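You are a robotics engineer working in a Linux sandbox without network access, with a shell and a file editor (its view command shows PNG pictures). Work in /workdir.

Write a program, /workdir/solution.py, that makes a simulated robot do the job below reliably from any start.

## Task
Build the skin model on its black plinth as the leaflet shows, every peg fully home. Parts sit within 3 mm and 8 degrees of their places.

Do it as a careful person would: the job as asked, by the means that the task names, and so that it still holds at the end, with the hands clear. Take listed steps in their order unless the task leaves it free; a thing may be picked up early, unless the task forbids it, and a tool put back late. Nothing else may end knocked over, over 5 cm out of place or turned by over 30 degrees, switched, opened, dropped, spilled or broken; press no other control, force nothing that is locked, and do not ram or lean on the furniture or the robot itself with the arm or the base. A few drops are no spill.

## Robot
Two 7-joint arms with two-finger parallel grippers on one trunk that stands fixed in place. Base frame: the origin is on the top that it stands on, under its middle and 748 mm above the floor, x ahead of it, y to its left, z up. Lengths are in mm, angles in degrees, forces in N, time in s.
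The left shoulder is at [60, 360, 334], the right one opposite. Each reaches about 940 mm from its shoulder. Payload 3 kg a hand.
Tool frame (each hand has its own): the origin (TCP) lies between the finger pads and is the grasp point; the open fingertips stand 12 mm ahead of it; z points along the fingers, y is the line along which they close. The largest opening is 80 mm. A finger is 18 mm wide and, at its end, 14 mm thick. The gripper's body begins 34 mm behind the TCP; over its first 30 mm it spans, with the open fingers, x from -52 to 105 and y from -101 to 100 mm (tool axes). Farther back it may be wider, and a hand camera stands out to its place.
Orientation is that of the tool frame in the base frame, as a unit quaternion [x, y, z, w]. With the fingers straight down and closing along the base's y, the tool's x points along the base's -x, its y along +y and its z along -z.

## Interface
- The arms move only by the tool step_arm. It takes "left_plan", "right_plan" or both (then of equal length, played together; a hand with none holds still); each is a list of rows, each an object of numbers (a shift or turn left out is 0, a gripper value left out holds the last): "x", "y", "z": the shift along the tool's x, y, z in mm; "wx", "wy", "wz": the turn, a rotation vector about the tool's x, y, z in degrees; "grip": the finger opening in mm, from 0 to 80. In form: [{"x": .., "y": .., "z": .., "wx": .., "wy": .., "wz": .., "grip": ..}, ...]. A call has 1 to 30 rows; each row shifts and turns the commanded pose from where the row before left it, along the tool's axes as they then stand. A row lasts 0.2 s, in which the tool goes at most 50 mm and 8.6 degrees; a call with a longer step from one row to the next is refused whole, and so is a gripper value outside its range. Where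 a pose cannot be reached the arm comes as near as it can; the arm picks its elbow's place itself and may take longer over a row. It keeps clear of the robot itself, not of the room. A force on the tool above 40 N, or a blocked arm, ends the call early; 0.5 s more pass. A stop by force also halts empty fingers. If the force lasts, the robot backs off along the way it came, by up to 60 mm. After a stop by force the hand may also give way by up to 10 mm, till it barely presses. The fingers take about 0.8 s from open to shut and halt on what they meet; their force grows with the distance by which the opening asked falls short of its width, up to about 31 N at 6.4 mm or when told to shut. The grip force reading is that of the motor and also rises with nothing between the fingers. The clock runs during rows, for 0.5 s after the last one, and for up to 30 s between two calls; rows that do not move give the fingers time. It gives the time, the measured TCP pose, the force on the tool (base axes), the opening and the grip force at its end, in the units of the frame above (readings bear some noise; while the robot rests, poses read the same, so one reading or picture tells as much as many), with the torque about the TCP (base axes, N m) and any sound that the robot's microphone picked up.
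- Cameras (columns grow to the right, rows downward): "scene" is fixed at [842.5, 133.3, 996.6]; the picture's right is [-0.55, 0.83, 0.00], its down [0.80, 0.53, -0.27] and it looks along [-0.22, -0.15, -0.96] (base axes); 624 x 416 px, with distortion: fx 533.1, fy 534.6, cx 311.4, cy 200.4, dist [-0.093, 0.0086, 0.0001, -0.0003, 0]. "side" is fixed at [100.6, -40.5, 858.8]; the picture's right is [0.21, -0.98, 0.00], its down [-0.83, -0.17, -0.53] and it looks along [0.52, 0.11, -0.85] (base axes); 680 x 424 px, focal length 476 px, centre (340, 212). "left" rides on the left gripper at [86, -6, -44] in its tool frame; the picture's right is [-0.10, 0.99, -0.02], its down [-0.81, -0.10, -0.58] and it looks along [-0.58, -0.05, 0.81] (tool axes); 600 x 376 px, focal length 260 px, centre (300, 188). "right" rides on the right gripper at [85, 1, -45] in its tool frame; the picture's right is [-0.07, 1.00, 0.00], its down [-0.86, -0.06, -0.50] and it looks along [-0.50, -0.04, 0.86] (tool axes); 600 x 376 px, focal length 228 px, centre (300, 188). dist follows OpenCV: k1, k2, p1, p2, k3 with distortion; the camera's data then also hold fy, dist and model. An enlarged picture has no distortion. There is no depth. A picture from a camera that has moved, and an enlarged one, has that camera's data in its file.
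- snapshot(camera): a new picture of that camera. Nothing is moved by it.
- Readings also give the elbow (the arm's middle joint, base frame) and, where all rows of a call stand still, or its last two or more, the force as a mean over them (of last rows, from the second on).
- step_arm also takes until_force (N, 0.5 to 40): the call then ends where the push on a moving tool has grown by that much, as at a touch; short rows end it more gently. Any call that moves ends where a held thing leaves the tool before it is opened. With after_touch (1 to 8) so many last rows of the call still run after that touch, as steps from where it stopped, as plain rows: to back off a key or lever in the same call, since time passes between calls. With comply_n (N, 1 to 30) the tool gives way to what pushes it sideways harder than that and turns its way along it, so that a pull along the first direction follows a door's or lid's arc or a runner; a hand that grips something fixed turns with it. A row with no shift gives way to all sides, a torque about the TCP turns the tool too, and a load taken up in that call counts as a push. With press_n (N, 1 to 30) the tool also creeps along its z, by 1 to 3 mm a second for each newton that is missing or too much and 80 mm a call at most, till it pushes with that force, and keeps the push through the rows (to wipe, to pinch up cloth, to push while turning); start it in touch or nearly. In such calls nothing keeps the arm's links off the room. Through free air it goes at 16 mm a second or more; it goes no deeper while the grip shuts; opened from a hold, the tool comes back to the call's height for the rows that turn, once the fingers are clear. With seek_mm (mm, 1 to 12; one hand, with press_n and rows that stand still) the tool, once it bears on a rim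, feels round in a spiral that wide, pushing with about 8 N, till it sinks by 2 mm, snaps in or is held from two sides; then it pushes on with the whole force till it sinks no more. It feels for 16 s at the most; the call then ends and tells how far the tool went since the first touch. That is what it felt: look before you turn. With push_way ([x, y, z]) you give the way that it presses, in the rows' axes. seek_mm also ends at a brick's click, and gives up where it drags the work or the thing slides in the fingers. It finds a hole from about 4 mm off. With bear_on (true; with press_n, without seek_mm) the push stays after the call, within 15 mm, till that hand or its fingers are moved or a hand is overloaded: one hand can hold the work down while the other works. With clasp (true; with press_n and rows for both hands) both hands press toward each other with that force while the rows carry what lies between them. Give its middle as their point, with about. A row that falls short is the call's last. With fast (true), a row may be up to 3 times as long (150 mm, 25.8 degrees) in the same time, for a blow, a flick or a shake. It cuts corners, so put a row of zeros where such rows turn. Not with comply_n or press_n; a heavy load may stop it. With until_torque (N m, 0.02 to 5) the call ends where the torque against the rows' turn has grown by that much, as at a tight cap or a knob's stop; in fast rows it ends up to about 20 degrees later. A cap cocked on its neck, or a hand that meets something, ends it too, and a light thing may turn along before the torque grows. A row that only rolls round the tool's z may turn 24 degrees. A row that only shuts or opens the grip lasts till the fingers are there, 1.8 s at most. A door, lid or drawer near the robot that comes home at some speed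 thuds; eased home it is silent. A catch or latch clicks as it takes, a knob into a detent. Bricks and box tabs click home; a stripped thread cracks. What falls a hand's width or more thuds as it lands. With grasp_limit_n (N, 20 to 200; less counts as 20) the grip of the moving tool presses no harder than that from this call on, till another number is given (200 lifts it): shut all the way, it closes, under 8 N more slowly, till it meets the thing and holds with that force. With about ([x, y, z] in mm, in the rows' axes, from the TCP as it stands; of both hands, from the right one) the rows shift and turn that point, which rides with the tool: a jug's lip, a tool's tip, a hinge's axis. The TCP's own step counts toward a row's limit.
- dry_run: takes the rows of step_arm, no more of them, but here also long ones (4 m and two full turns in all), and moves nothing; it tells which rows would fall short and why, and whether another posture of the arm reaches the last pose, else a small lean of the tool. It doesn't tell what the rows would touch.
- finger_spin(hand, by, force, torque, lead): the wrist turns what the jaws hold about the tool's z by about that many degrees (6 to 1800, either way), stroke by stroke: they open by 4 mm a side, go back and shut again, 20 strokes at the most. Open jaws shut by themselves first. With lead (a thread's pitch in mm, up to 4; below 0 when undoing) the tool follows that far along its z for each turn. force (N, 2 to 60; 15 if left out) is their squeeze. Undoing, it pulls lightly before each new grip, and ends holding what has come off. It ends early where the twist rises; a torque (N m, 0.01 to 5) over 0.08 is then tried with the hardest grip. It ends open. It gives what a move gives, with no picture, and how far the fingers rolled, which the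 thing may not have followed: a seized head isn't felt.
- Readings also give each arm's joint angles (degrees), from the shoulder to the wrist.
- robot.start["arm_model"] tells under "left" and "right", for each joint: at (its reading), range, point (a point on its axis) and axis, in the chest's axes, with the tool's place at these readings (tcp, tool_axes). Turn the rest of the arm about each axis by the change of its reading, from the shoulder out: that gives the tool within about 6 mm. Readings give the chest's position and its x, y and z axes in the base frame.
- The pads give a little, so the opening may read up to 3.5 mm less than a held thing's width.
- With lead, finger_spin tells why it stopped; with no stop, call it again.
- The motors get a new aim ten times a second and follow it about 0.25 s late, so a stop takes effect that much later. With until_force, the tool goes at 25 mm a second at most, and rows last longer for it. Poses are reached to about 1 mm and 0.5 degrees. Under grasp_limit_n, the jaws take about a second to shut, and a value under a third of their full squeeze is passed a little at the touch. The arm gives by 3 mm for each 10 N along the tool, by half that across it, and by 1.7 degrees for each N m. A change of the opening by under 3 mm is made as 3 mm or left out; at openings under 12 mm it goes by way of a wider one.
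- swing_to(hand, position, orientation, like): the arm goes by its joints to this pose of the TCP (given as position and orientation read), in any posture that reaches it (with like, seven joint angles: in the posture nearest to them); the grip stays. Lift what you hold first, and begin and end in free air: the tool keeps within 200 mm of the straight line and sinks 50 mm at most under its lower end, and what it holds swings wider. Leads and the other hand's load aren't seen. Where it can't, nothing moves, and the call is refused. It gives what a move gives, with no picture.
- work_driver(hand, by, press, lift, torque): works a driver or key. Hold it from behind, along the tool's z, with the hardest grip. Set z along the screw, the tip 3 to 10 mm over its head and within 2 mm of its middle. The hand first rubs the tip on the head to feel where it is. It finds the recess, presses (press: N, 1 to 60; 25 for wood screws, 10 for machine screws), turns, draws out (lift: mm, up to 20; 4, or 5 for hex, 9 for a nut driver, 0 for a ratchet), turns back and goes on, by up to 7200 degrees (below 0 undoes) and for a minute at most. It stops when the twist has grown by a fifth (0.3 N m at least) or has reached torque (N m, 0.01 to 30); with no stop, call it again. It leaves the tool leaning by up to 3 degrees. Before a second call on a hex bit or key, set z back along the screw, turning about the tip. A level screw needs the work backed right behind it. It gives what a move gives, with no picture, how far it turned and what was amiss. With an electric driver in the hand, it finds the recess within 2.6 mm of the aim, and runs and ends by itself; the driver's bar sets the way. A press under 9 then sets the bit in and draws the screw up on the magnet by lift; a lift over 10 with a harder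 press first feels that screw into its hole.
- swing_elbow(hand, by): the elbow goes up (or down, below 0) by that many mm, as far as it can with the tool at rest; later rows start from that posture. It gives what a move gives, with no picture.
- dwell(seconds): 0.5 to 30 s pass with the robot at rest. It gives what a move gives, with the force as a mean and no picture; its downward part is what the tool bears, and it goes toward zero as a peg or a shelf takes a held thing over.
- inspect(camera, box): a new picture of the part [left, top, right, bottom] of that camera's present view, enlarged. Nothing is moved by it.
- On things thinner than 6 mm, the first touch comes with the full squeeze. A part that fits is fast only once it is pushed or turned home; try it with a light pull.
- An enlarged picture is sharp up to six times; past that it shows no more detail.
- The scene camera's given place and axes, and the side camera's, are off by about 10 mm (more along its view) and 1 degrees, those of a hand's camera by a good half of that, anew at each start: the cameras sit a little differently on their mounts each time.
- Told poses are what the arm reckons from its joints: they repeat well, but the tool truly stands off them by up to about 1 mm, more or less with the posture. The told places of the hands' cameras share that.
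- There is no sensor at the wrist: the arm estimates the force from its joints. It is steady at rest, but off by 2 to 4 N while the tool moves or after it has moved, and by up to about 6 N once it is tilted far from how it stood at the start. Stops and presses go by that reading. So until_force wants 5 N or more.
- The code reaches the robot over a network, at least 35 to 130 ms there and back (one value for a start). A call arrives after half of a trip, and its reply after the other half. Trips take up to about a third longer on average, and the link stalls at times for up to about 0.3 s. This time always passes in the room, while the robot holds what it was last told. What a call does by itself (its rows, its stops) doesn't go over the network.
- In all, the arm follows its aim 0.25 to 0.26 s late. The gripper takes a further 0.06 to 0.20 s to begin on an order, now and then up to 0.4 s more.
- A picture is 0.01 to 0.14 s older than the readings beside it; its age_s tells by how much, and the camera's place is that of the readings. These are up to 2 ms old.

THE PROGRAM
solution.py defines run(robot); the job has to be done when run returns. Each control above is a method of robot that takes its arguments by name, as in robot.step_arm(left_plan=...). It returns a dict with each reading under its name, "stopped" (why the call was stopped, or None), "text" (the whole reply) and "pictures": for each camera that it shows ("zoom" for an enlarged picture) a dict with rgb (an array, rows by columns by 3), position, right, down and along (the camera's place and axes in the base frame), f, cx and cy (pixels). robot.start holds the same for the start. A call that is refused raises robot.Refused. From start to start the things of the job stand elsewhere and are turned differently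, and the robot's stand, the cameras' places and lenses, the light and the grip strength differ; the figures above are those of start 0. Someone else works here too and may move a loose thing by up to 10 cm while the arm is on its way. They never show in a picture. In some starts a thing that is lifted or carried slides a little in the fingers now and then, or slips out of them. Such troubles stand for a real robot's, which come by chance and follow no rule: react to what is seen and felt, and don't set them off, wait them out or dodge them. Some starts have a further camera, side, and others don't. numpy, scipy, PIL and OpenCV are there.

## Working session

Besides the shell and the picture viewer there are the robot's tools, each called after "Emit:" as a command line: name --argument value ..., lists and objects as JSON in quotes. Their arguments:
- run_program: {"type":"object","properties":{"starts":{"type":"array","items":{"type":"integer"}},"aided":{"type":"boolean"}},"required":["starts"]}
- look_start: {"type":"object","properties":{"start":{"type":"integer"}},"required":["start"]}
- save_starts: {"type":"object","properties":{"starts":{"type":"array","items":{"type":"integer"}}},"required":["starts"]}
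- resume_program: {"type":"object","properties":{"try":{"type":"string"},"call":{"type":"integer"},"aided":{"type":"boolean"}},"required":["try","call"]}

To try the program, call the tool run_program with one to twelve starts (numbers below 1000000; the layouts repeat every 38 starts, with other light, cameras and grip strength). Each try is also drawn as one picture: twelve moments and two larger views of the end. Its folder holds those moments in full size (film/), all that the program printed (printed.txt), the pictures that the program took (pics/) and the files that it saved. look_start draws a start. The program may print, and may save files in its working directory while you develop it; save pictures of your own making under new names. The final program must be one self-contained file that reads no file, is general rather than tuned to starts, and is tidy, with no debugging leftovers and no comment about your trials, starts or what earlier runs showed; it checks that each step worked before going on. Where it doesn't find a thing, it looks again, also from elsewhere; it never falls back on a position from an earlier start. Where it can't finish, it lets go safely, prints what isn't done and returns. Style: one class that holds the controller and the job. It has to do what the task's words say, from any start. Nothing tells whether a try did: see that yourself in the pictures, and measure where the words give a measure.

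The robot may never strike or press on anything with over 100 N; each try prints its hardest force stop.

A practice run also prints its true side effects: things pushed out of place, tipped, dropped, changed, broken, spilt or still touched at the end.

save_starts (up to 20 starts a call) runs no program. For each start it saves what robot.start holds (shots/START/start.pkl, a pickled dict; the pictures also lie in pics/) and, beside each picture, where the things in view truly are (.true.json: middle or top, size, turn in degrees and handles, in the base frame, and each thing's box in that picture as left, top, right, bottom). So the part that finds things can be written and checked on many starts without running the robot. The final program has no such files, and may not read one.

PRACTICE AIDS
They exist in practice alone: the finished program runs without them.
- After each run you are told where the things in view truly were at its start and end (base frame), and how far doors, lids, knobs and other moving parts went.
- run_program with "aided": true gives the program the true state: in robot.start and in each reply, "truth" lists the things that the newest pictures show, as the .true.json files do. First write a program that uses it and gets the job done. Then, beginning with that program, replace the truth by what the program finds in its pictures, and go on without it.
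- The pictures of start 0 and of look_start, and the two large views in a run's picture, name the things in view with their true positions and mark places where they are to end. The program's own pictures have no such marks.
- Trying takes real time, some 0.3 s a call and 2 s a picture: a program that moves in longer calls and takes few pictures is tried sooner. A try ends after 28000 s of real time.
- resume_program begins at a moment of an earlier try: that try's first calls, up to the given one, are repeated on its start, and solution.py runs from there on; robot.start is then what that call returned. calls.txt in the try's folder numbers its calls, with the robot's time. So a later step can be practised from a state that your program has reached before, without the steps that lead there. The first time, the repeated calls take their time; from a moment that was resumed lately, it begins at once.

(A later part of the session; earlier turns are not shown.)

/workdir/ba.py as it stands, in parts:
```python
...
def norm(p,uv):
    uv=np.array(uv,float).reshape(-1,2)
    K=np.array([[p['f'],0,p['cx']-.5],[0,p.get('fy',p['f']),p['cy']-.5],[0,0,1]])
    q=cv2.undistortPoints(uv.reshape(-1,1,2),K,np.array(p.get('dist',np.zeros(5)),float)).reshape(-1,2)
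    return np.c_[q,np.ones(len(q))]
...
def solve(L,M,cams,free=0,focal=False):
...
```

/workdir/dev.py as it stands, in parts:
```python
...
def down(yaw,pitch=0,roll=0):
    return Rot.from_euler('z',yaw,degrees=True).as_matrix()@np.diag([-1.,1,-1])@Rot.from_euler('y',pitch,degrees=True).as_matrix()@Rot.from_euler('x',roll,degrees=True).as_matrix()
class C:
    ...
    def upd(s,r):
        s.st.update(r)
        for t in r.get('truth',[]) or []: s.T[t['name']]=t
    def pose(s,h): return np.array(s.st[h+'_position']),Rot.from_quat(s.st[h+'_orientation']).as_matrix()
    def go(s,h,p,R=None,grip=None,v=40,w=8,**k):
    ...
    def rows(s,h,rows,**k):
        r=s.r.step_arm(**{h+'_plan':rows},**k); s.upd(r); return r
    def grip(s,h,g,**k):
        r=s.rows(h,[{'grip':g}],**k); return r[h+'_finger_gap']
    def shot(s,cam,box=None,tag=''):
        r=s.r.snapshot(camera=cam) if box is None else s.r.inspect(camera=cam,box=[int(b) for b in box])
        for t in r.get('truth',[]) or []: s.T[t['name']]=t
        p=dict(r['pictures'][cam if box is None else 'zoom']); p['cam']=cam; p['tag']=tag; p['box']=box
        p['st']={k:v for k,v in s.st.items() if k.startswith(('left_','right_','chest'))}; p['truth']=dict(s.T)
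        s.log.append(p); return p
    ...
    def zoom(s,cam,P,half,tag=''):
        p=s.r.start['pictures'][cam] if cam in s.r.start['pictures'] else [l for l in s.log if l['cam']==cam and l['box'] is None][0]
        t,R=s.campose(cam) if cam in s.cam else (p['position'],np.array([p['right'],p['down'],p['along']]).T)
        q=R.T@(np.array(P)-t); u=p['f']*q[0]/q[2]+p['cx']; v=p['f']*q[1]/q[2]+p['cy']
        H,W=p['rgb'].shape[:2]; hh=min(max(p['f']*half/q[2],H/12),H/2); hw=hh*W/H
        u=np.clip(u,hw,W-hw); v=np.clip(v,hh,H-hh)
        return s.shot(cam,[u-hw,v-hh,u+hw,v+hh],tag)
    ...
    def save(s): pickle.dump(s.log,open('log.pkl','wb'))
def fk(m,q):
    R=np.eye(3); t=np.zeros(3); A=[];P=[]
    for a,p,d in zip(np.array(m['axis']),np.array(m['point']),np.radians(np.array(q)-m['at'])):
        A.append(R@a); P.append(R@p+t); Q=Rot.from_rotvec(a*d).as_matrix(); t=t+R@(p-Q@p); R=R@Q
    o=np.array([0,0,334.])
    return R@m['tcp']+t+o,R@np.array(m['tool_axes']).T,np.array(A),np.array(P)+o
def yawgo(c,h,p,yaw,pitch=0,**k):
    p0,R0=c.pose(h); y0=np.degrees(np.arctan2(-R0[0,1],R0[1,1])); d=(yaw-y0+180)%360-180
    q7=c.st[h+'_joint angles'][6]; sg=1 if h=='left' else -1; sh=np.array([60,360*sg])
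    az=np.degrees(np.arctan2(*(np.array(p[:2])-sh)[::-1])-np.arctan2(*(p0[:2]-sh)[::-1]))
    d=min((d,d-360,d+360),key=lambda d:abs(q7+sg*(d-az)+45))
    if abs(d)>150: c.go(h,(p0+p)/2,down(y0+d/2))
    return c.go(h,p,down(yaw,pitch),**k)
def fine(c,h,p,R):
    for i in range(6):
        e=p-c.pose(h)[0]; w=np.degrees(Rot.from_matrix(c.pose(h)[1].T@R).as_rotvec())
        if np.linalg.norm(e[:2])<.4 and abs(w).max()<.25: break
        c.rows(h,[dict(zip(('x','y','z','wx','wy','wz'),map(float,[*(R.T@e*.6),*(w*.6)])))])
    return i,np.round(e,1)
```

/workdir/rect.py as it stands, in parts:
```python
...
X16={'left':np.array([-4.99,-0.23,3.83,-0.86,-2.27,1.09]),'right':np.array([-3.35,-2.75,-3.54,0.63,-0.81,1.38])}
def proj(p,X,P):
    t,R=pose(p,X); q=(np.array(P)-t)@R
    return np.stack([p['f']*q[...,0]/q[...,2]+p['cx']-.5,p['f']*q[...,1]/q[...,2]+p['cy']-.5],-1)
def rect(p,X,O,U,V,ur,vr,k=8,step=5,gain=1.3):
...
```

View /workdir/runs/007_start16/film.png

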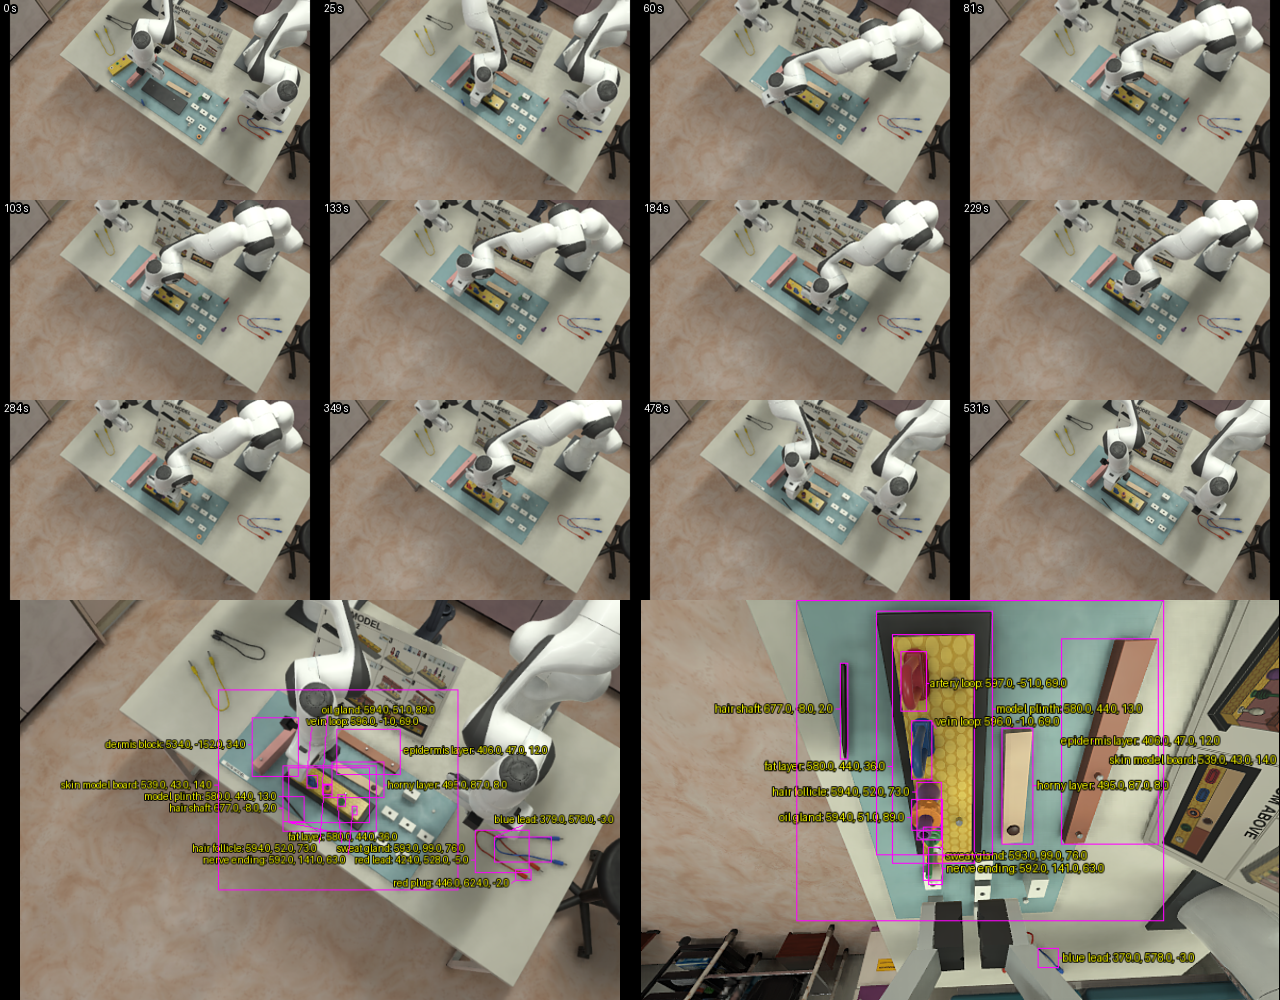

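```bash
cd /workdir
cat > solution.py <<'E'
import sys; sys.path.insert(0,'/workdir')
from dev import *
def run(robot):
    c=C(robot); h='right'
    rz=lambda a: Rot.from_euler('z',a,degrees=True).as_matrix()
    for n,gu,gz,pitch in [('dermis block',0,54,0),('dermis block',-5,54,0),('dermis block',-10,54,0),('dermis block',-18,54,0),('dermis block',-18,44,0),('dermis block',0,65,0),('epidermis layer',0,14,0),('epidermis layer',-8,14,0),('epidermis layer',-18,14,0),('fat layer',0,22,0),('fat layer',10,22,0)]:
        c.shot('scene'); T=dict(c.T[n]); y=T['yaw']; op=45 if n[0]!='f' else 75
        p=np.array([*T['centre'][:2],T['foot_top_z'][0]+gz])+rz(y)@[gu,0,0]
        yawgo(c,h,np.array([*p[:2],120]),y,pitch,grip=op); c.go(h,p+[0,0,25],down(y,pitch)); fine(c,h,p+[0,0,25],down(y,pitch)); c.go(h,p,v=8)
        gap=c.grip(h,0); r=robot.dwell(seconds=.6); print('##',n,gu,gz,gap,c.st[h+'_finger_force'],r[h+'_finger_force'],r[h+'_finger_gap'],r[h+'_ft_force'])
        for dz in (6,12,0):
            r=c.rows(h,[{'z':-dz/3}]*3) if dz else robot.dwell(seconds=10); c.shot(h); t=c.T[n]
            print('   ',r['stopped'],t['centre'],t['tilt'],t['foot_top_z'],r[h+'_ft_force'],r[h+'_finger_gap'])
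        c.rows(h,[{'z':6}]*3); c.grip(h,op); c.go(h,[*p[:2],120])
    c.save()
E
```

```text
(no output)
```

Emit:
run_program --starts '[16]' --aided true

```text
start 16: the program ran to its end; ended at 297 s after 208 calls; force stops 0; side effects: none; picture: runs/008_start16/film.png
truly, at the start (base frame, mm): fat layer middle [537.0, -274.0, 18.0], turned -14.0 degrees; dermis block middle [534.0, -152.0, 34.0], turned -4.0 degrees; epidermis layer middle [404.0, 35.0, 12.0], turned -89.0 degrees; horny layer middle [494.0, 87.0, 8.0], turned 95.0 degrees; artery loop middle [396.0, 348.0, 35.0], turned -7.0 degrees; vein loop middle [687.0, -27.0, 35.0], turned 64.0 degrees; sweat gland middle [473.0, 220.0, 42.0], turned 90.0 degrees; nerve ending middle [634.0, 256.0, 29.0], turned 46.0 degrees; hair follicle middle [542.0, 425.0, 31.0], turned 64.0 degrees; oil gland middle [652.0, 338.0, 7.0], turned -8.0 degrees; hair shaft middle [444.0, 266.0, 47.0], turned -59.0 degrees; model plinth middle [579.0, 44.0, 13.0], turned 91.0 degrees; skin model board middle [539.0, 43.0, 14.0], turned 91.0 degrees; red lead middle [424.0, 528.0, -5.0]; blue lead middle [379.0, 578.0, -3.0]; red plug middle [446.0, 624.0, -2.0], turned -4.0 degrees
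truly, at the end (base frame, mm): fat layer middle [536.0, -273.0, 18.0], turned -14.0 degrees; dermis block middle [534.0, -154.0, 34.0], turned -4.0 degrees; epidermis layer middle [406.0, 36.0, 12.0], turned -89.0 degrees; horny layer middle [494.0, 87.0, 8.0], turned 95.0 degrees; artery loop middle [396.0, 348.0, 35.0], turned -7.0 degrees; vein loop middle [687.0, -27.0, 35.0], turned 64.0 degrees; sweat gland middle [473.0, 220.0, 42.0], turned 90.0 degrees; nerve ending middle [634.0, 256.0, 29.0], turned 46.0 degrees; hair follicle middle [542.0, 425.0, 31.0], turned 64.0 degrees; oil gland middle [652.0, 338.0, 7.0], turned -8.0 degrees; hair shaft middle [444.0, 266.0, 47.0], turned -59.0 degrees; yellow lead middle [518.0, -448.0, -5.0]; yellow plug middle [438.0, -537.0, -2.0], turned 177.0 degrees; yellow plug middle [499.0, -561.0, -2.0], turned 167.0 degrees; black lead middle [342.0, -477.0, -5.0]; red lead middle [424.0, 528.0, -5.0]
533.0, -153.0, 52.0] 0 [18.0, 86.0] [0.3, 1.6, -1.8] 27.9
    None [533.0, -153.0, 52.0] 0 [18.0, 86.0] [0.3, 1.6, -1.7] 27.9
## dermis block -10 54 27.9 33.6 34.4 27.9 [-0.1, 1.3, 1.6]
    None [534.0, -152.0, 39.0] 0 [4.0, 73.0] [-0.6, 0.5, -1.7] 27.9
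    None [534.0, -152.0, 51.0] 0 [17.0, 86.0] [-0.4, 0.4, -3.0] 27.9
    None [534.0, -152.0, 51.0] 0 [17.0, 86.0] [-0.4, 0.5, -3.2] 27.9
## dermis block -18 54 27.9 33.4 33.7 27.9 [0.1, -1.3, 1.4]
    None [534.0, -153.0, 39.0] 0 [5.0, 74.0] [0.5, -1.6, -2.3] 27.9
    None [534.0, -153.0, 52.0] 0 [18.0, 86.0] [0.3, 0.9, -1.8] 27.9
    None [534.0, -153.0, 52.0] 0 [18.0, 86.0] [0.3, 0.9, -1.9] 27.9
## dermis block -18 44 27.9 33.6 33.6 27.9 [0.1, -0.3, -0.3]
    None [533.0, -154.0, 38.0] 0 [4.0, 73.0] [0.1, -0.6, -2.9] 27.9
    None [534.0, -154.0, 51.0] 0 [17.0, 85.0] [-0.2, 0.1, -2.3] 27.9
    None [534.0, -154.0, 51.0] 0 [17.0, 85.0] [-0.5, 0.3, -2.0] 27.9
## dermis block 0 65 27.5 33.8 34.1 27.5 [-1.3, 0.3, 0.5]
    None [533.0, -154.0, 40.0] 0 [6.0, 74.0] [-1.2, 0.2, -2.1] 27.5
    None [533.0, -154.0, 52.0] 0 [18.0, 86.0] [-0.9, 0.1, -3.1] 27.5
    None [533.0, -154.0, 52.0] 0 [18.0, 86.0] [-0.9, 0.2, -3.1] 27.5
## epidermis layer 0 14 27.5 34.5 34.5 27.5 [-1.1, 0.0, 0.1]
    None [405.0, 35.0, 18.0] 0 [6.0, 30.0] [-0.6, 0.3, -1.0] 27.5
    None [405.0, 35.0, 30.0] 0 [18.0, 42.0] [-0.7, -0.4, -0.8] 27.5
    None [405.0, 35.0, 30.0] 0 [18.0, 42.0] [-0.7, -0.5, -0.9] 27.5
## epidermis layer -8 14 27.5 33.9 33.9 27.5 [1.3, -0.2, 0.2]
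    None [405.0, 35.0, 19.0] 0 [6.0, 31.0] [0.1, -0.4, -1.0] 27.5
    None [406.0, 35.0, 30.0] 0 [18.0, 42.0] [-0.5, -0.6, -1.3] 27.5
    None [405.0, 35.0, 30.0] 0 [18.0, 42.0] [-0.5, -0.4, -1.2] 27.5
## epidermis layer -18 14 27.5 34.4 34.0 27.5 [0.0, -0.6, 0.6]
    None [406.0, 35.0, 17.0] 0 [5.0, 30.0] [-0.7, -1.7, 0.3] 27.5
    None [406.0, 35.0, 30.0] 0 [18.0, 42.0] [0.2, -0.3, -1.0] 27.5
    None [406.0, 35.0, 30.0] 0 [17.0, 42.0] [0.2, -0.4, -1.0] 27.5
## fat layer 0 22 57.8 34.6 34.0 57.8 [0.9, -1.1, 0.0]
    None [537.0, -274.0, 24.0] 0 [6.0, 42.0] [-0.4, -0.8, -2.9] 57.8
    None [536.0, -274.0, 35.0] 0 [17.0, 53.0] [-0.3, 0.0, -2.2] 57.8
    None [536.0, -274.0, 36.0] 0 [17.0, 54.0] [-0.5, 0.2, -2.1] 57.8
## fat layer 10 22 57.8 33.9 34.2 57.8 [-1.0, 0.4, 0.3]
    None [536.0, -273.0, 23.0] 0 [5.0, 41.0] [0.3, 1.0, -3.0] 57.8
    None [536.0, -273.0, 35.0] 0 [17.0, 53.0] [1.2, -0.7, -3.0] 57.8
    None [536.0, -273.0, 35.0] 0 [17.0, 53.0] [1.1, -0.6, -2.9] 57.8
```

```bash
cd /workdir && cat > solution.py <<'E'
import sys; sys.path.insert(0,'/workdir')
from dev import *
def run(robot):
    c=C(robot); h='right'
    rz=lambda a: Rot.from_euler('z',a,degrees=True).as_matrix()
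    for n,gu,gz,pitch,v in [('dermis block',-18,56,-12,20),('dermis block',-18,56,-12,20),('dermis block',0,56,0,20),('dermis block',-18,56,0,20),('dermis block',-18,56,-12,8),('dermis block',0,56,-12,20),('epidermis layer',-18,16,-12,20),('epidermis layer',-18,16,-12,8),('epidermis layer',0,14,0,20),('epidermis layer',-18,14,0,20)]:
        c.shot('scene'); T=dict(c.T[n]); y=T['yaw']; op=45 if n[0]!='f' else 75
        if T['tilt']>5: continue
        p=np.array([*T['centre'][:2],T['foot_top_z'][0]+gz])+rz(y)@[gu,0,0]
        yawgo(c,h,np.array([*p[:2],120]),y,pitch,grip=op); c.go(h,p+[0,0,25],down(y,pitch)); fine(c,h,p+[0,0,25],down(y,pitch)); c.go(h,p,v=8)
        gap=c.grip(h,0); print('##',n,gu,gz,pitch,v,gap,c.st[h+'_finger_force'])
        r=c.go(h,p+[0,0,120],v=v); c.shot(h); t=c.T[n]
        print('   ',r['stopped'],t['centre'],t['tilt'],t['foot_top_z'],r[h+'_ft_force'],r[h+'_finger_gap'],r[h+'_finger_force'])
        if r['stopped']: print([l for l in r['text'].split('\n') if not l.startswith(('left','right','chest'))])
        else: c.go(h,p,v=15)
        c.grip(h,op); c.go(h,[*p[:2],120])
    m=robot.start['arm_model'][h]
    c.go(h,[500,-250,250],down(0))
    for q in ([20,15,5,110,0,55,-100],[-10,15,30,110,0,55,30],[30,35,-20,110,40,70,30],[20,15,5,110,0,55,30]):
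        p,R,_,_=fk(m,q); t0=c.st['time']; t=time.time()
        try:
            r=robot.swing_to(hand=h,position=p.tolist(),orientation=Rot.from_matrix(R).as_quat().tolist(),like=q); c.upd(r)
            print(q,r[h+'_joint angles'],np.round(c.pose(h)[0]-p,1),round(r['time']-t0,1),round(time.time()-t,1),r['stopped'])
            r=c.rows(h,[{'z':5}]*6); print(r[h+'_joint angles'],np.round(fk(m,r[h+'_joint angles'])[0]-c.pose(h)[0],1),np.round(c.pose(h)[0]-p-30*R[:,2],1))
        except robot.Refused as e: print(e)
    c.save()
E
```

```text
(no output)
```

Emit:
run_program --starts '[16]' --aided true

```text
start 16: the program ran to its end; ended at 125 s after 106 calls; force stops 3, the hardest at 58 N; side effects: none; picture: runs/009_start16/film.png
truly, at the start (base frame, mm): fat layer middle [537.0, -274.0, 18.0], turned -14.0 degrees; dermis block middle [534.0, -152.0, 34.0], turned -4.0 degrees; epidermis layer middle [404.0, 35.0, 12.0], turned -89.0 degrees; horny layer middle [494.0, 87.0, 8.0], turned 95.0 degrees; artery loop middle [396.0, 348.0, 35.0], turned -7.0 degrees; vein loop middle [687.0, -27.0, 35.0], turned 64.0 degrees; sweat gland middle [473.0, 220.0, 42.0], turned 90.0 degrees; nerve ending middle [634.0, 256.0, 29.0], turned 46.0 degrees; hair follicle middle [542.0, 425.0, 31.0], turned 64.0 degrees; oil gland middle [652.0, 338.0, 7.0], turned -8.0 degrees; hair shaft middle [444.0, 266.0, 47.0], turned -59.0 degrees; model plinth middle [579.0, 44.0, 13.0], turned 91.0 degrees; skin model board middle [539.0, 43.0, 14.0], turned 91.0 degrees; red lead middle [424.0, 528.0, -5.0]; blue lead middle [379.0, 578.0, -3.0]; red plug middle [446.0, 624.0, -2.0], turned -4.0 degrees
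truly, at the end (base frame, mm): fat layer middle [537.0, -274.0, 18.0], turned -14.0 degrees; dermis block middle [536.0, -152.0, 34.0], turned -4.0 degrees; epidermis layer middle [423.0, 75.0, 14.0], turned -89.0 degrees; horny layer middle [494.0, 87.0, 8.0], turned 95.0 degrees; artery loop middle [396.0, 348.0, 35.0], turned -7.0 degrees; vein loop middle [687.0, -27.0, 35.0], turned 64.0 degrees; sweat gland middle [473.0, 220.0, 42.0], turned 90.0 degrees; nerve ending middle [634.0, 256.0, 29.0], turned 46.0 degrees; hair follicle middle [542.0, 425.0, 31.0], turned 64.0 degrees; oil gland middle [652.0, 338.0, 7.0], turned -8.0 degrees; hair shaft middle [444.0, 266.0, 47.0], turned -59.0 degrees; model plinth middle [579.0, 44.0, 13.0], turned 91.0 degrees; skin model board middle [539.0, 43.0, 14.0], turned 91.0 degrees; red lead middle [424.0, 528.0, -5.0]; blue lead middle [379.0, 578.0, -3.0]; red plug middle [446.0, 624.0, -2.0], turned -4.0 degrees
is block -18 56 -12 20 27.9 33.4
    None [533.0, -150.0, 154.0] 0 [120.0, 188.0] [-0.6, 0.1, -3.6] 27.9 33.5
## dermis block -18 56 -12 20 27.9 34.4
    None [534.0, -153.0, 154.0] 0 [120.0, 188.0] [0.1, 0.7, -3.6] 27.9 33.5
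## dermis block 0 56 0 20 27.9 33.5
    None [535.0, -153.0, 153.0] 1 [119.0, 187.0] [0.4, 0.6, -2.5] 27.9 34.1
## dermis block -18 56 0 20 27.9 33.9
right 7 at [ 517.  -152.3  131.7] err [-4.00e-02 -5.60e-01 -4.43e+01] [-0.13 -0.34 -0.  ] stopped in row 5 (right hand): the held thing left the tool; the commanded pose is now the measured one t 45.0 [0.0, 0.2, 0.1] [0.08, 0.09, -0.17]
    stopped in row 5 (right hand): the held thing left the tool; the commanded pose is now the measured one [536.0, -153.0, 34.0] 0 [0.0, 68.0] [0.0, 0.2, 0.1] 0.0 23.5
['time: 45.0', 'stopped in row 5 (right hand): the held thing left the tool; the commanded pose is now the measured one']
## dermis block -18 56 -12 8 27.9 34.3
    None [535.0, -154.0, 152.0] 0 [118.0, 187.0] [-0.7, -0.2, -2.0] 27.9 33.8
## dermis block 0 56 -12 20 27.9 34.3
    None [536.0, -152.0, 153.0] 0 [119.0, 187.0] [0.6, 0.8, -3.8] 27.9 33.6
right 4 at [404.5  53.   27.8] err [ 0.81  0.   11.8 ] [-1.47  0.22  0.81] None t 94.9 [-8.1, -11.6, 34.0] [0.15, -0.73, -0.13]
## epidermis layer -18 16 -12 20 0.0 0.0
    None [422.0, 75.0, 14.0] 90 [0.0, 28.0] [0.4, -0.4, 0.4] 0.0 0.0
right 8 at [404.4  53.6  40.8] err [ 0.71  0.6  24.8 ] [-0.02  0.   -0.16] stopped in row 8 (right hand): the force on the tool passed its limit at 40 N (the readings are from after the stop); the commanded pose is now the measured one t 100.3 [-1.1, -1.3, 2.7] [-0.1, 0.15, 0.03]
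right 12 at [435.4 -47.6 164. ] err [-64.6 202.4 -86. ] [ 6.12 -6.36 59.65] None t 105.3 [0.4, -0.3, 0.1] [-0.01, 0.11, -0.16]
[20, 15, 5, 110, 0, 55, -100] [20.3, 15.1, 4.7, 109.8, 0.0, 55.3, -100.2] [ 0.3 -0.1 -0.1] 4.3 3.1 None
[20.2, 17.3, 4.9, 111.3, -0.3, 51.6, -100.0] [0.1 0.3 0.5] [ 0.  -0.   0.1]
[-10, 15, 30, 110, 0, 55, 30] [-9.8, 14.8, 29.7, 110.3, 0.5, 54.8, 29.7] [-0.7 -0.3 -0.7] 3.9 2.8 None
[-8.8, 17.4, 29.1, 111.7, -0.8, 51.0, 30.5] [-0.2 -0.1 -0.7] [-0.1  0.3 -0.3]
[30, 35, -20, 110, 40, 70, 30] [28.4, 34.6, -18.2, 110.2, 39.0, 69.4, 30.6] [-0.   0.1  0.4] 2.1 1.8 None
[28.3, 33.5, -17.2, 112.7, 41.0, 65.5, 28.6] [-0.5  0.6 -0.3] [11.9 -6.5 20.3]
[20, 15, 5, 110, 0, 55, 30] [20.3, 14.9, 4.6, 110.0, 0.1, 55.0, 29.7] [-0.  -0.3  0.3] 1.7 2.1 None
[20.4, 17.2, 4.6, 111.5, 0.1, 51.2, 29.8] [0.6 0.2 0.7] [-0.1 -0.1 -0. ]
```

```bash
cd /workdir
cat > t.py <<'E'
from rect import *
L=pickle.load(open('runs/004_start16/log.pkl','rb'))
L=[p for p in L if p['tag']=='cal']
a=np.radians(91.5); U=np.array([np.cos(a),np.sin(a),0]); V=np.array([-np.sin(a),np.cos(a),0])
ims=[rect(L[0],X16,[539.3,43,z],U,V,(140,340),(-160,160) ,3,10,1.1) for z in (0,14,36)]
Image.fromarray(np.hstack(ims)).save('v/a.png')
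# height by photo-consistency
for name,(u,v) in dict(h1=(175,15),h2=(230,15),h3=(295,15),l1=(195,-65),l2=(275,-65),hair=(200,100),peg=(280,100)).items():
    best=[]
    for z in np.arange(4,42,.5):
        g=np.arange(-11,11,.5); P=np.array([539.3,43,z])+(u+g[None,:,None])*U+(v+g[:,None,None])*V
        S=[]
        for p in L[:14]:
            m=proj(p,X16,P).astype(np.float32); s=cv2.remap(p['rgb'],m[...,0],m[...,1],1).mean(2); S.append((s-s.mean())/(s.std()+3))
        best.append((np.mean(S,0).std(),z))
    print(name,max(best))
E
python3 t.py
```

```text
h1 (np.float64(0.9266339978941833), np.float64(13.5))
h2 (np.float64(0.9187044809234491), np.float64(13.5))
h3 (np.float64(0.8875844012775548), np.float64(13.0))
l1 (np.float64(0.912972401371153), np.float64(13.5))
l2 (np.float64(0.9124603093078991), np.float64(13.5))
hair (np.float64(0.8804691495779214), np.float64(35.0))
peg (np.float64(0.6737979731481651), np.float64(6.5))
```

View /workdir/v/a.png

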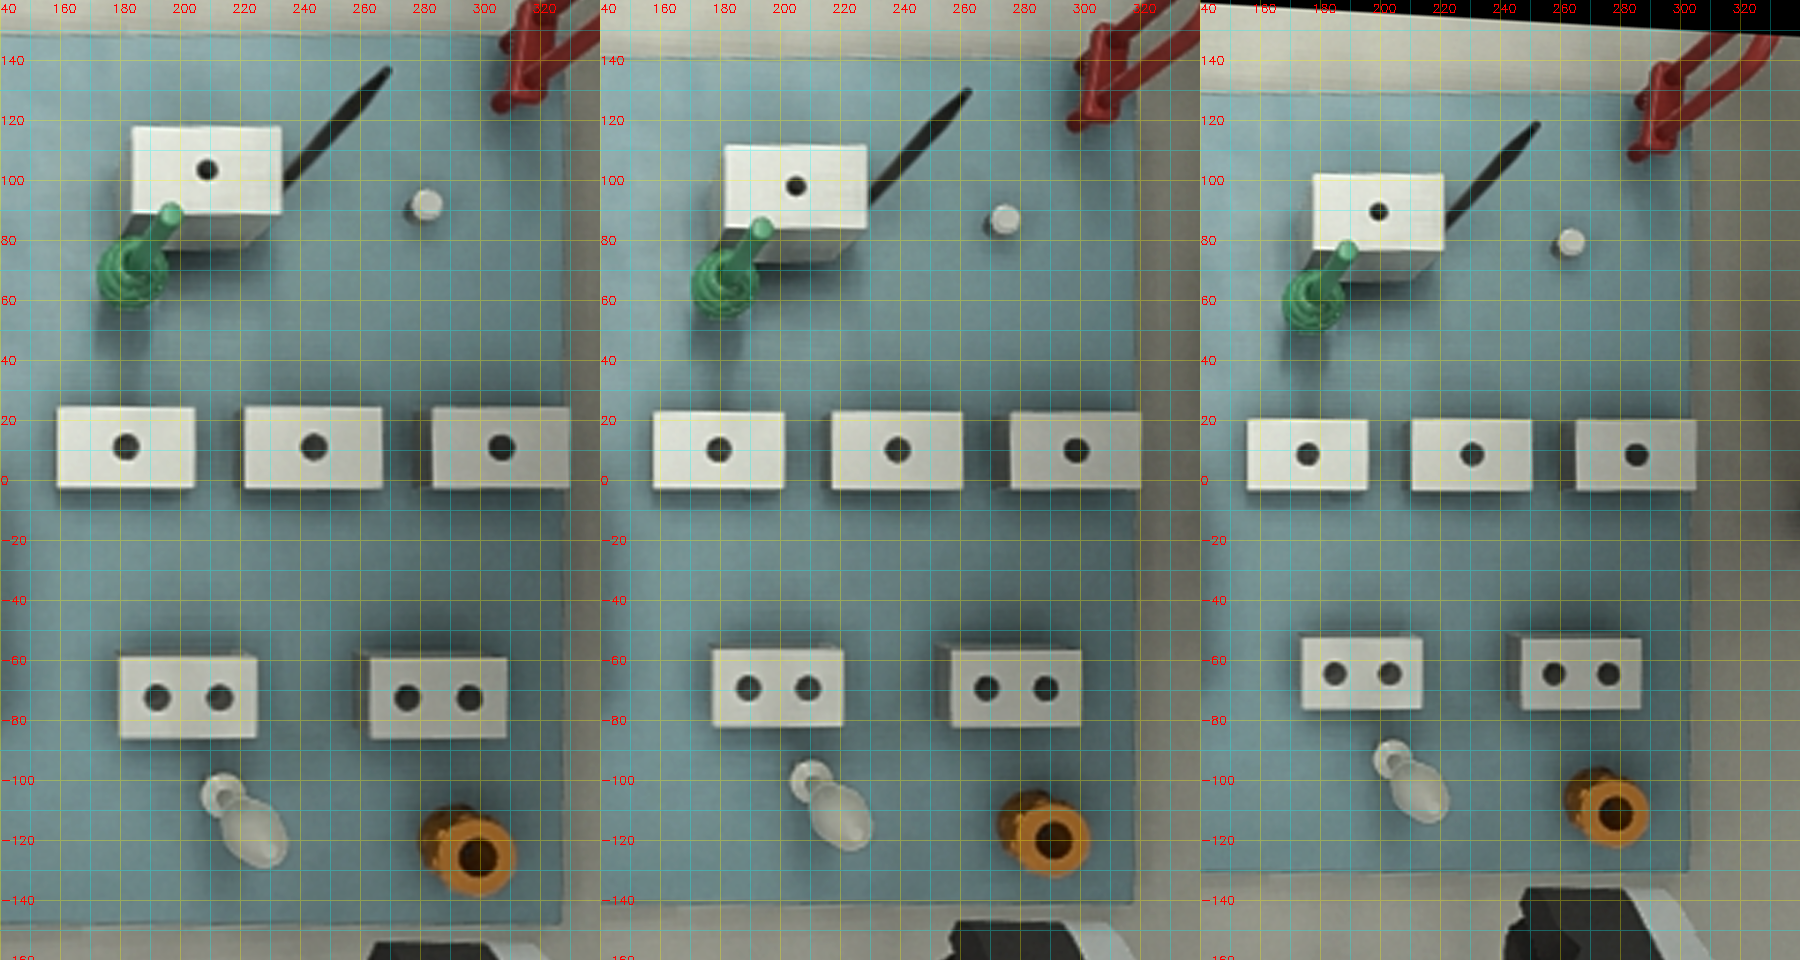

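```bash
cd /workdir
mkdir -p src && cat > build.sh <<'E'
#!/bin/bash
cd /workdir && cat src/*.py > core.py && python3 -c "import core"
E
chmod +x build.sh && cat > src/10_geometry.py <<'E'
"""Builds the skin model on its plinth, in the order that the leaflet gives.

The hand cameras are calibrated on the board.  Every part is found by its colour and outline and
located by fitting its shape to the edges in several pictures.  One hand sets each part while the
other watches.  Lengths are in mm, angles in degrees, poses are 4 x 4 matrices in the base frame.
"""
import itertools
from types import SimpleNamespace as Record

import cv2
import numpy as np
from scipy import ndimage
from scipy.spatial import ConvexHull
from scipy.spatial.transform import Rotation


# ---------------------------------------------------------------- poses

def frame(position=(0, 0, 0), rotation=np.eye(3)):
    pose = np.eye(4)
    pose[:3, :3], pose[:3, 3] = rotation, position
    return pose


def turn(axis, degrees):
    axis = np.eye(3)['xyz'.index(axis)] if isinstance(axis, str) else axis
    return frame(rotation=cv2.Rodrigues(axis * np.radians(degrees))[0])


def inverse(pose):
    return frame(-pose[:3, 3] @ pose[:3, :3], pose[:3, :3].T)


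def apply(pose, points):
    return np.asarray(points, float) @ pose[:3, :3].T + pose[:3, 3]


def raised(pose, height):
    return frame((0, 0, height)) @ pose


def unit(vectors):
    return vectors / np.maximum(np.linalg.norm(vectors, axis=-1, keepdims=True), 1e-9)


def rotation_between(a, b):
    """The rotation vector (base axes, radians) that turns pose a into pose b."""
    return Rotation.from_matrix(b[..., :3, :3] @ np.swapaxes(a[..., :3, :3], -1, -2)).as_rotvec()


def separation(a, b):
    """Distance and angle between two poses."""
    return np.linalg.norm(a[:3, 3] - b[:3, 3]), np.degrees(np.linalg.norm(rotation_between(a, b)))


def nudged(pose, step, pivot):
    """The pose shifted by step[:3] and turned about the pivot by the rotation vector step[3:]."""
    rotation = cv2.Rodrigues(np.array(step[3:], float))[0]
    return frame(pivot + step[:3] - rotation @ pivot, rotation) @ pose


def aligning(a, b):
    """The shortest turn that takes direction a to direction b."""
    return frame(rotation=Rotation.align_vectors([b], [a])[0].as_matrix())


def fingers_down(yaw, pitch=0):
    return turn('z', yaw) @ turn('y', 180 + pitch)


def between(a, b, count, long_way=False):
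    """Evenly spaced poses after a, up to and including b."""
    spin = rotation_between(a, b)
    if long_way:
        spin = spin - 2 * np.pi * unit(spin)
    return [nudged(a, np.r_[b[:3, 3] - a[:3, 3], spin] * i / count, a[:3, 3]) for i in range(1, count + 1)]


# ---------------------------------------------------------------- shapes

def box(x, y, z):
    return np.array(list(itertools.product(x, y, z)), float)


def slab(length, width, height, x=0, y=0):
    return box((x - length / 2, x + length / 2), (y - width / 2, y + width / 2), (0, height))


def circle(x, y, z, radius, count=20):
    angle = np.arange(count) * 2 * np.pi / count
    return np.c_[x + radius * np.cos(angle), y + radius * np.sin(angle), np.full(count, z)]


def lathe(*profile, x=0, y=0):
    """A convex solid of revolution, from (height, radius) pairs."""
    return np.vstack([circle(x, y, z, radius) for z, radius in profile])


def stud(x, y, z):
    return lathe((z - 1, 3.9), (z + 6.3, 3.9), (z + 8, 2.7), x=x, y=y)


def peg(x=0):
    return lathe((0, 2.7), (1.6, 3.85), (13, 3.85), x=x)


def vessel_loop():
    rings = [apply(frame((0, 0, 56)) @ turn('y', -a), circle(10, 0, 0, 3.5)) for a in range(0, 181, 30)]
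    return ([peg(-10), peg(10), box((-16, 16), (-5.8, 5.8), (12.2, 17.8))]
            + [lathe((17, 3.5), (56, 3.5), x=x) for x in (-10, 10)]
            + [np.vstack(pair) for pair in zip(rings, rings[1:])])


def depth_outside(shape, points):
    """How far the points (in the shape's own frame) lie outside it, at the least."""
    heights = points @ shape.planes[:, :3].T + shape.planes[:, 3]
    return np.maximum.reduceat(heights, shape.starts, axis=-1).min(-1)


def solid(pieces, spacing, holes=()):
    """A shape made of convex pieces.  Each row of `edges` is a point on an edge, the edge's
    direction and the normals of the two faces that meet there; hole mouths count as edges."""
    planes, edges = [], []
    for corners in pieces:
        hull = ConvexHull(corners)
        planes.append(np.unique(hull.equations.round(5), axis=0))
        for i, neighbours in enumerate(hull.neighbors):
            for k, j in enumerate(neighbours):
                left, right = hull.equations[i, :3], hull.equations[j, :3]
                if j > i and left @ right < 0.9999:
                    a, b = corners[np.delete(hull.simplices[i], k)]
                    count = max(1, round(np.linalg.norm(b - a) / spacing))
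                    points = a + np.outer((np.arange(count) + 0.5) / count, b - a)
                    edges.append(np.c_[points, np.tile(np.r_[unit(b - a), left, right], (count, 1))])
    for hole in holes:
        rim, up = circle(*hole), np.array([0, 0, 1])
        edges.append(np.c_[rim, unit(np.cross(up, rim - hole[:3])), np.tile(up, (len(rim), 2))])
    edges, corners = np.vstack(edges).reshape(-1, 4, 3), np.vstack(pieces)
    low, high = corners.min(0), corners.max(0)
    shape = Record(pieces=pieces, edges=edges, planes=np.vstack(planes), low=low, high=high,
                   starts=np.cumsum([0] + [len(p) for p in planes[:-1]]), middle=(low + high) / 2,
                   radius=np.linalg.norm(high - low) / 2, corners=corners[ConvexHull(corners).vertices])
    skin = np.vstack([corners, edges[:, 0]])
    shape.skin = skin[np.unique((skin / 3).round(), axis=0, return_index=True)[1]]
    grid = box(*(np.linspace(a, b, 2 * min(10, int(b - a) // 7) + 3)[1:-1] for a, b in zip(low, high)))
    inner = grid[depth_outside(shape, grid) < -1.2]
    shape.inner = inner[np.random.default_rng(0).permutation(len(inner))[:80]]
    return shape


# The kit at its nominal size.  x runs along the model, its front is at -y, z is up from each foot.
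HOLDERS = [(180, 10, 14), (240, 10, 14), (300, 10, 14), (200, -70, 14), (280, -70, 14), (200, 90, 36)]
SHAPES = {
    'board': solid([slab(660, 300, -8)], 12),
    'holders': solid([slab(44, 26, z, x, y) for x, y, z in HOLDERS] + [lathe((0, 5), (6, 5), (7, 4), x=280, y=90)], 5,
                     [(x, 10, 14, 4.3) for x in (180, 240, 300)] + [(200, 90, 36, 3.2)]
                     + [(x, -70, 14, 4.3) for x in (190, 210, 270, 290)]),
    'plinth': solid([slab(270, 90, 18), stud(-85, 12, 18), stud(60, 12, 18)], 6),
    'fat': solid([slab(240, 58, 28), stud(-90, 15, 28), stud(50, 15, 28)], 4,
                 [(x, -14, 28, 4.2) for x in (-105, -85, -55, -35, 8, 55, 98)]),
    'dermis': solid([slab(240, 28, 60), stud(-60, 0, 60), stud(95, 0, 60)], 4),
    'epidermis': solid([slab(240, 28, 16), stud(-100, 0, 16), stud(-10, 0, 16)], 4),
    'horny': solid([slab(160, 28, 14), lathe((13, 8.5), (15, 8.5), (16.3, 6), (17, 2), x=55)], 4),
    'vein': solid(vessel_loop(), 2),
    'nerve': solid([peg(), lathe((12, 7), (15, 7)), lathe((14, 3), (31, 3)),
                    lathe((29.5, 3), (35.5, 6.5), (43.5, 8.4), (53, 6.3), (59, 2))], 2),
    'sweat': solid([peg(), lathe((12, 7), (15, 7)), lathe((14, 3), (83, 3)),
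                    lathe((16, 5.5), (20, 8.3), (25, 10), (29, 10.2), (34, 9), (38, 7.3), (40, 5))], 2),
    'follicle': solid([peg(), lathe((12, 6), (17, 10), (24, 11.4), (35, 8.4)), lathe((34, 8.4), (48, 8.3)),
                       lathe((47, 6), (77, 6), (78, 5.2))], 2, [(0, 0, 78, 3.9)]),
    'oil': solid([lathe((0, 11.7), (1, 12.5), (13, 12.5), (14, 11.7))], 2, [(0, 0, 14, 6.4)]),
    'hair': solid([lathe((0, 1.5), (1.5, 2.5), (80, 2.5), (95, 1.2))], 2),
}
SHAPES['artery'] = SHAPES['vein']
E
cat > src/20_arm.py <<'E'


# ---------------------------------------------------------------- the robot's build

HANDS = ('left', 'right')
OTHER = {'left': 'right', 'right': 'left'}
SIDE = {'left': 1, 'right': -1}


def read_arm(model, chest):
    axes = unit(np.array(model['axis'], float) @ chest[:3, :3].T)
    cross = np.array([np.cross(np.eye(3), axis) for axis in axes])
    limits = np.array(model['range'], float)
    return Record(at=np.array(model['at'], float), axes=axes, points=apply(chest, model['point']), cross=cross,
                  low=limits[:, 0], high=limits[:, 1],
                  tool=chest @ frame(model['tcp'], Rotation.from_matrix(np.array(model['tool_axes']).T).as_matrix()))


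def forward(arm, joints):
    """For rows of joint angles: the tool's poses, and each joint's axis and a point on it."""
    angles = np.radians(np.atleast_2d(joints) - arm.at)[:, :, None, None]
    links = np.tile(np.eye(4), (len(angles), 7, 1, 1))
    links[..., :3, :3] += np.sin(angles) * arm.cross + (1 - np.cos(angles)) * (arm.cross @ arm.cross)
    links[..., :3, 3] = arm.points - np.einsum('njab,jb->nja', links[..., :3, :3], arm.points)
    for j in range(1, 7):
        links[:, j] = links[:, j - 1] @ links[:, j]
    return (links[:, 6] @ arm.tool, np.einsum('njab,jb->nja', links[..., :3, :3], arm.axes),
            np.einsum('njab,jb->nja', links[..., :3, :3], arm.points) + links[..., :3, 3])


def reach(arm, poses, joints, rounds=40, ease=0.25):
    """Joint angles for the poses, searched from the given ones, and how many degrees they keep
    from the limits (-1 where the pose isn't reached).  `ease` draws the elbow up."""
    poses, joints = np.array(poses), np.array(joints, float)
    for step in range(rounds + 1):
        tools, axes, points = forward(arm, joints)
        error = np.c_[(poses[:, :3, 3] - tools[:, :3, 3]) / 300, rotation_between(tools, poses)]
        if step == rounds:
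            break
        columns = np.concatenate([np.cross(axes, tools[:, None, :3, 3] - points) / 300, axes], 2)
        wish = np.clip(joints, arm.low + 25, arm.high - 25) - joints * [1, 1, 1.5, 1, 1.1, 1, 1]
        wish = np.radians(wish) * ease * (step < rounds - 6)
        rest = error - np.einsum('nja,nj->na', columns, wish)
        gram = np.swapaxes(columns, 1, 2) @ columns + 0.002 * np.eye(6)
        change = np.degrees(wish + (columns @ np.linalg.solve(gram, rest[..., None]))[..., 0])
        joints += change / np.maximum(1, np.abs(change).max(1, keepdims=True) / 20)
        joints = np.clip(joints, arm.low, arm.high)
    margin = np.minimum(joints - arm.low, arm.high - joints).min(1)
    margin = np.minimum(margin, joints[:, 3] - 32)      # the elbow is not to be stretched out
    return joints, np.where(np.abs(error).max(1) < 0.003, margin, -1)
E
./build.sh && cat > solution.py <<'E'
import sys; sys.path.insert(0,'/workdir')
from dev import *
import core as K
SURVEY=[((430,380,320),0,18),((570,400,300),10,28),((520,570,320),-90,8),((710,380,320),-150,8),((720,130,320),-170,10),((540,150,340),-90,25),((400,130,320),0,10),((520,60,320),45,5)]
def run(robot):
    c=C(robot); ch=K.frame(robot.start['chest position'],np.array(robot.start['chest axes']).T)
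    arm={h:K.read_arm(robot.start['arm_model'][h],ch) for h in K.HANDS}
    def swing(h,T):
        sg=K.SIDE[h]; az=np.degrees(np.arctan2(T[1,3]-360*sg,T[0,3]-60))
        q,m=K.reach(arm[h],[T]*3,[[-sg*az,15,0,110,0,55,a] for a in (-150,-45,60)]); q=q[np.argmax(m)]
        try: c.upd(robot.swing_to(hand=h,position=T[:3,3].tolist(),orientation=Rot.from_matrix(T[:3,:3]).as_quat().tolist(),like=q.tolist()))
        except robot.Refused as e: print(e)
        if m.max()<8 or abs(q-c.st[h+'_joint angles']).max()>4: print(h,T[:3,3].round(),q.round(),m.round(),c.st[h+'_joint angles'])
    park=lambda h: swing(h,K.frame((400,540*K.SIDE[h],330))@K.fingers_down(0))
    park('right'); park('left')
    c.zoom('scene',[230,0,125],190,tag='leaflet')
    for h in K.HANDS:
        sg=K.SIDE[h]
        for e,y,p in SURVEY:
            swing(h,K.frame(np.array(e)*[1,sg,1])@K.fingers_down(y*sg,p)@K.frame(-c.cam[h][0])); c.shot(h,tag='survey')
        park(h)
    c.save()
E
```

```text
(no output)
```

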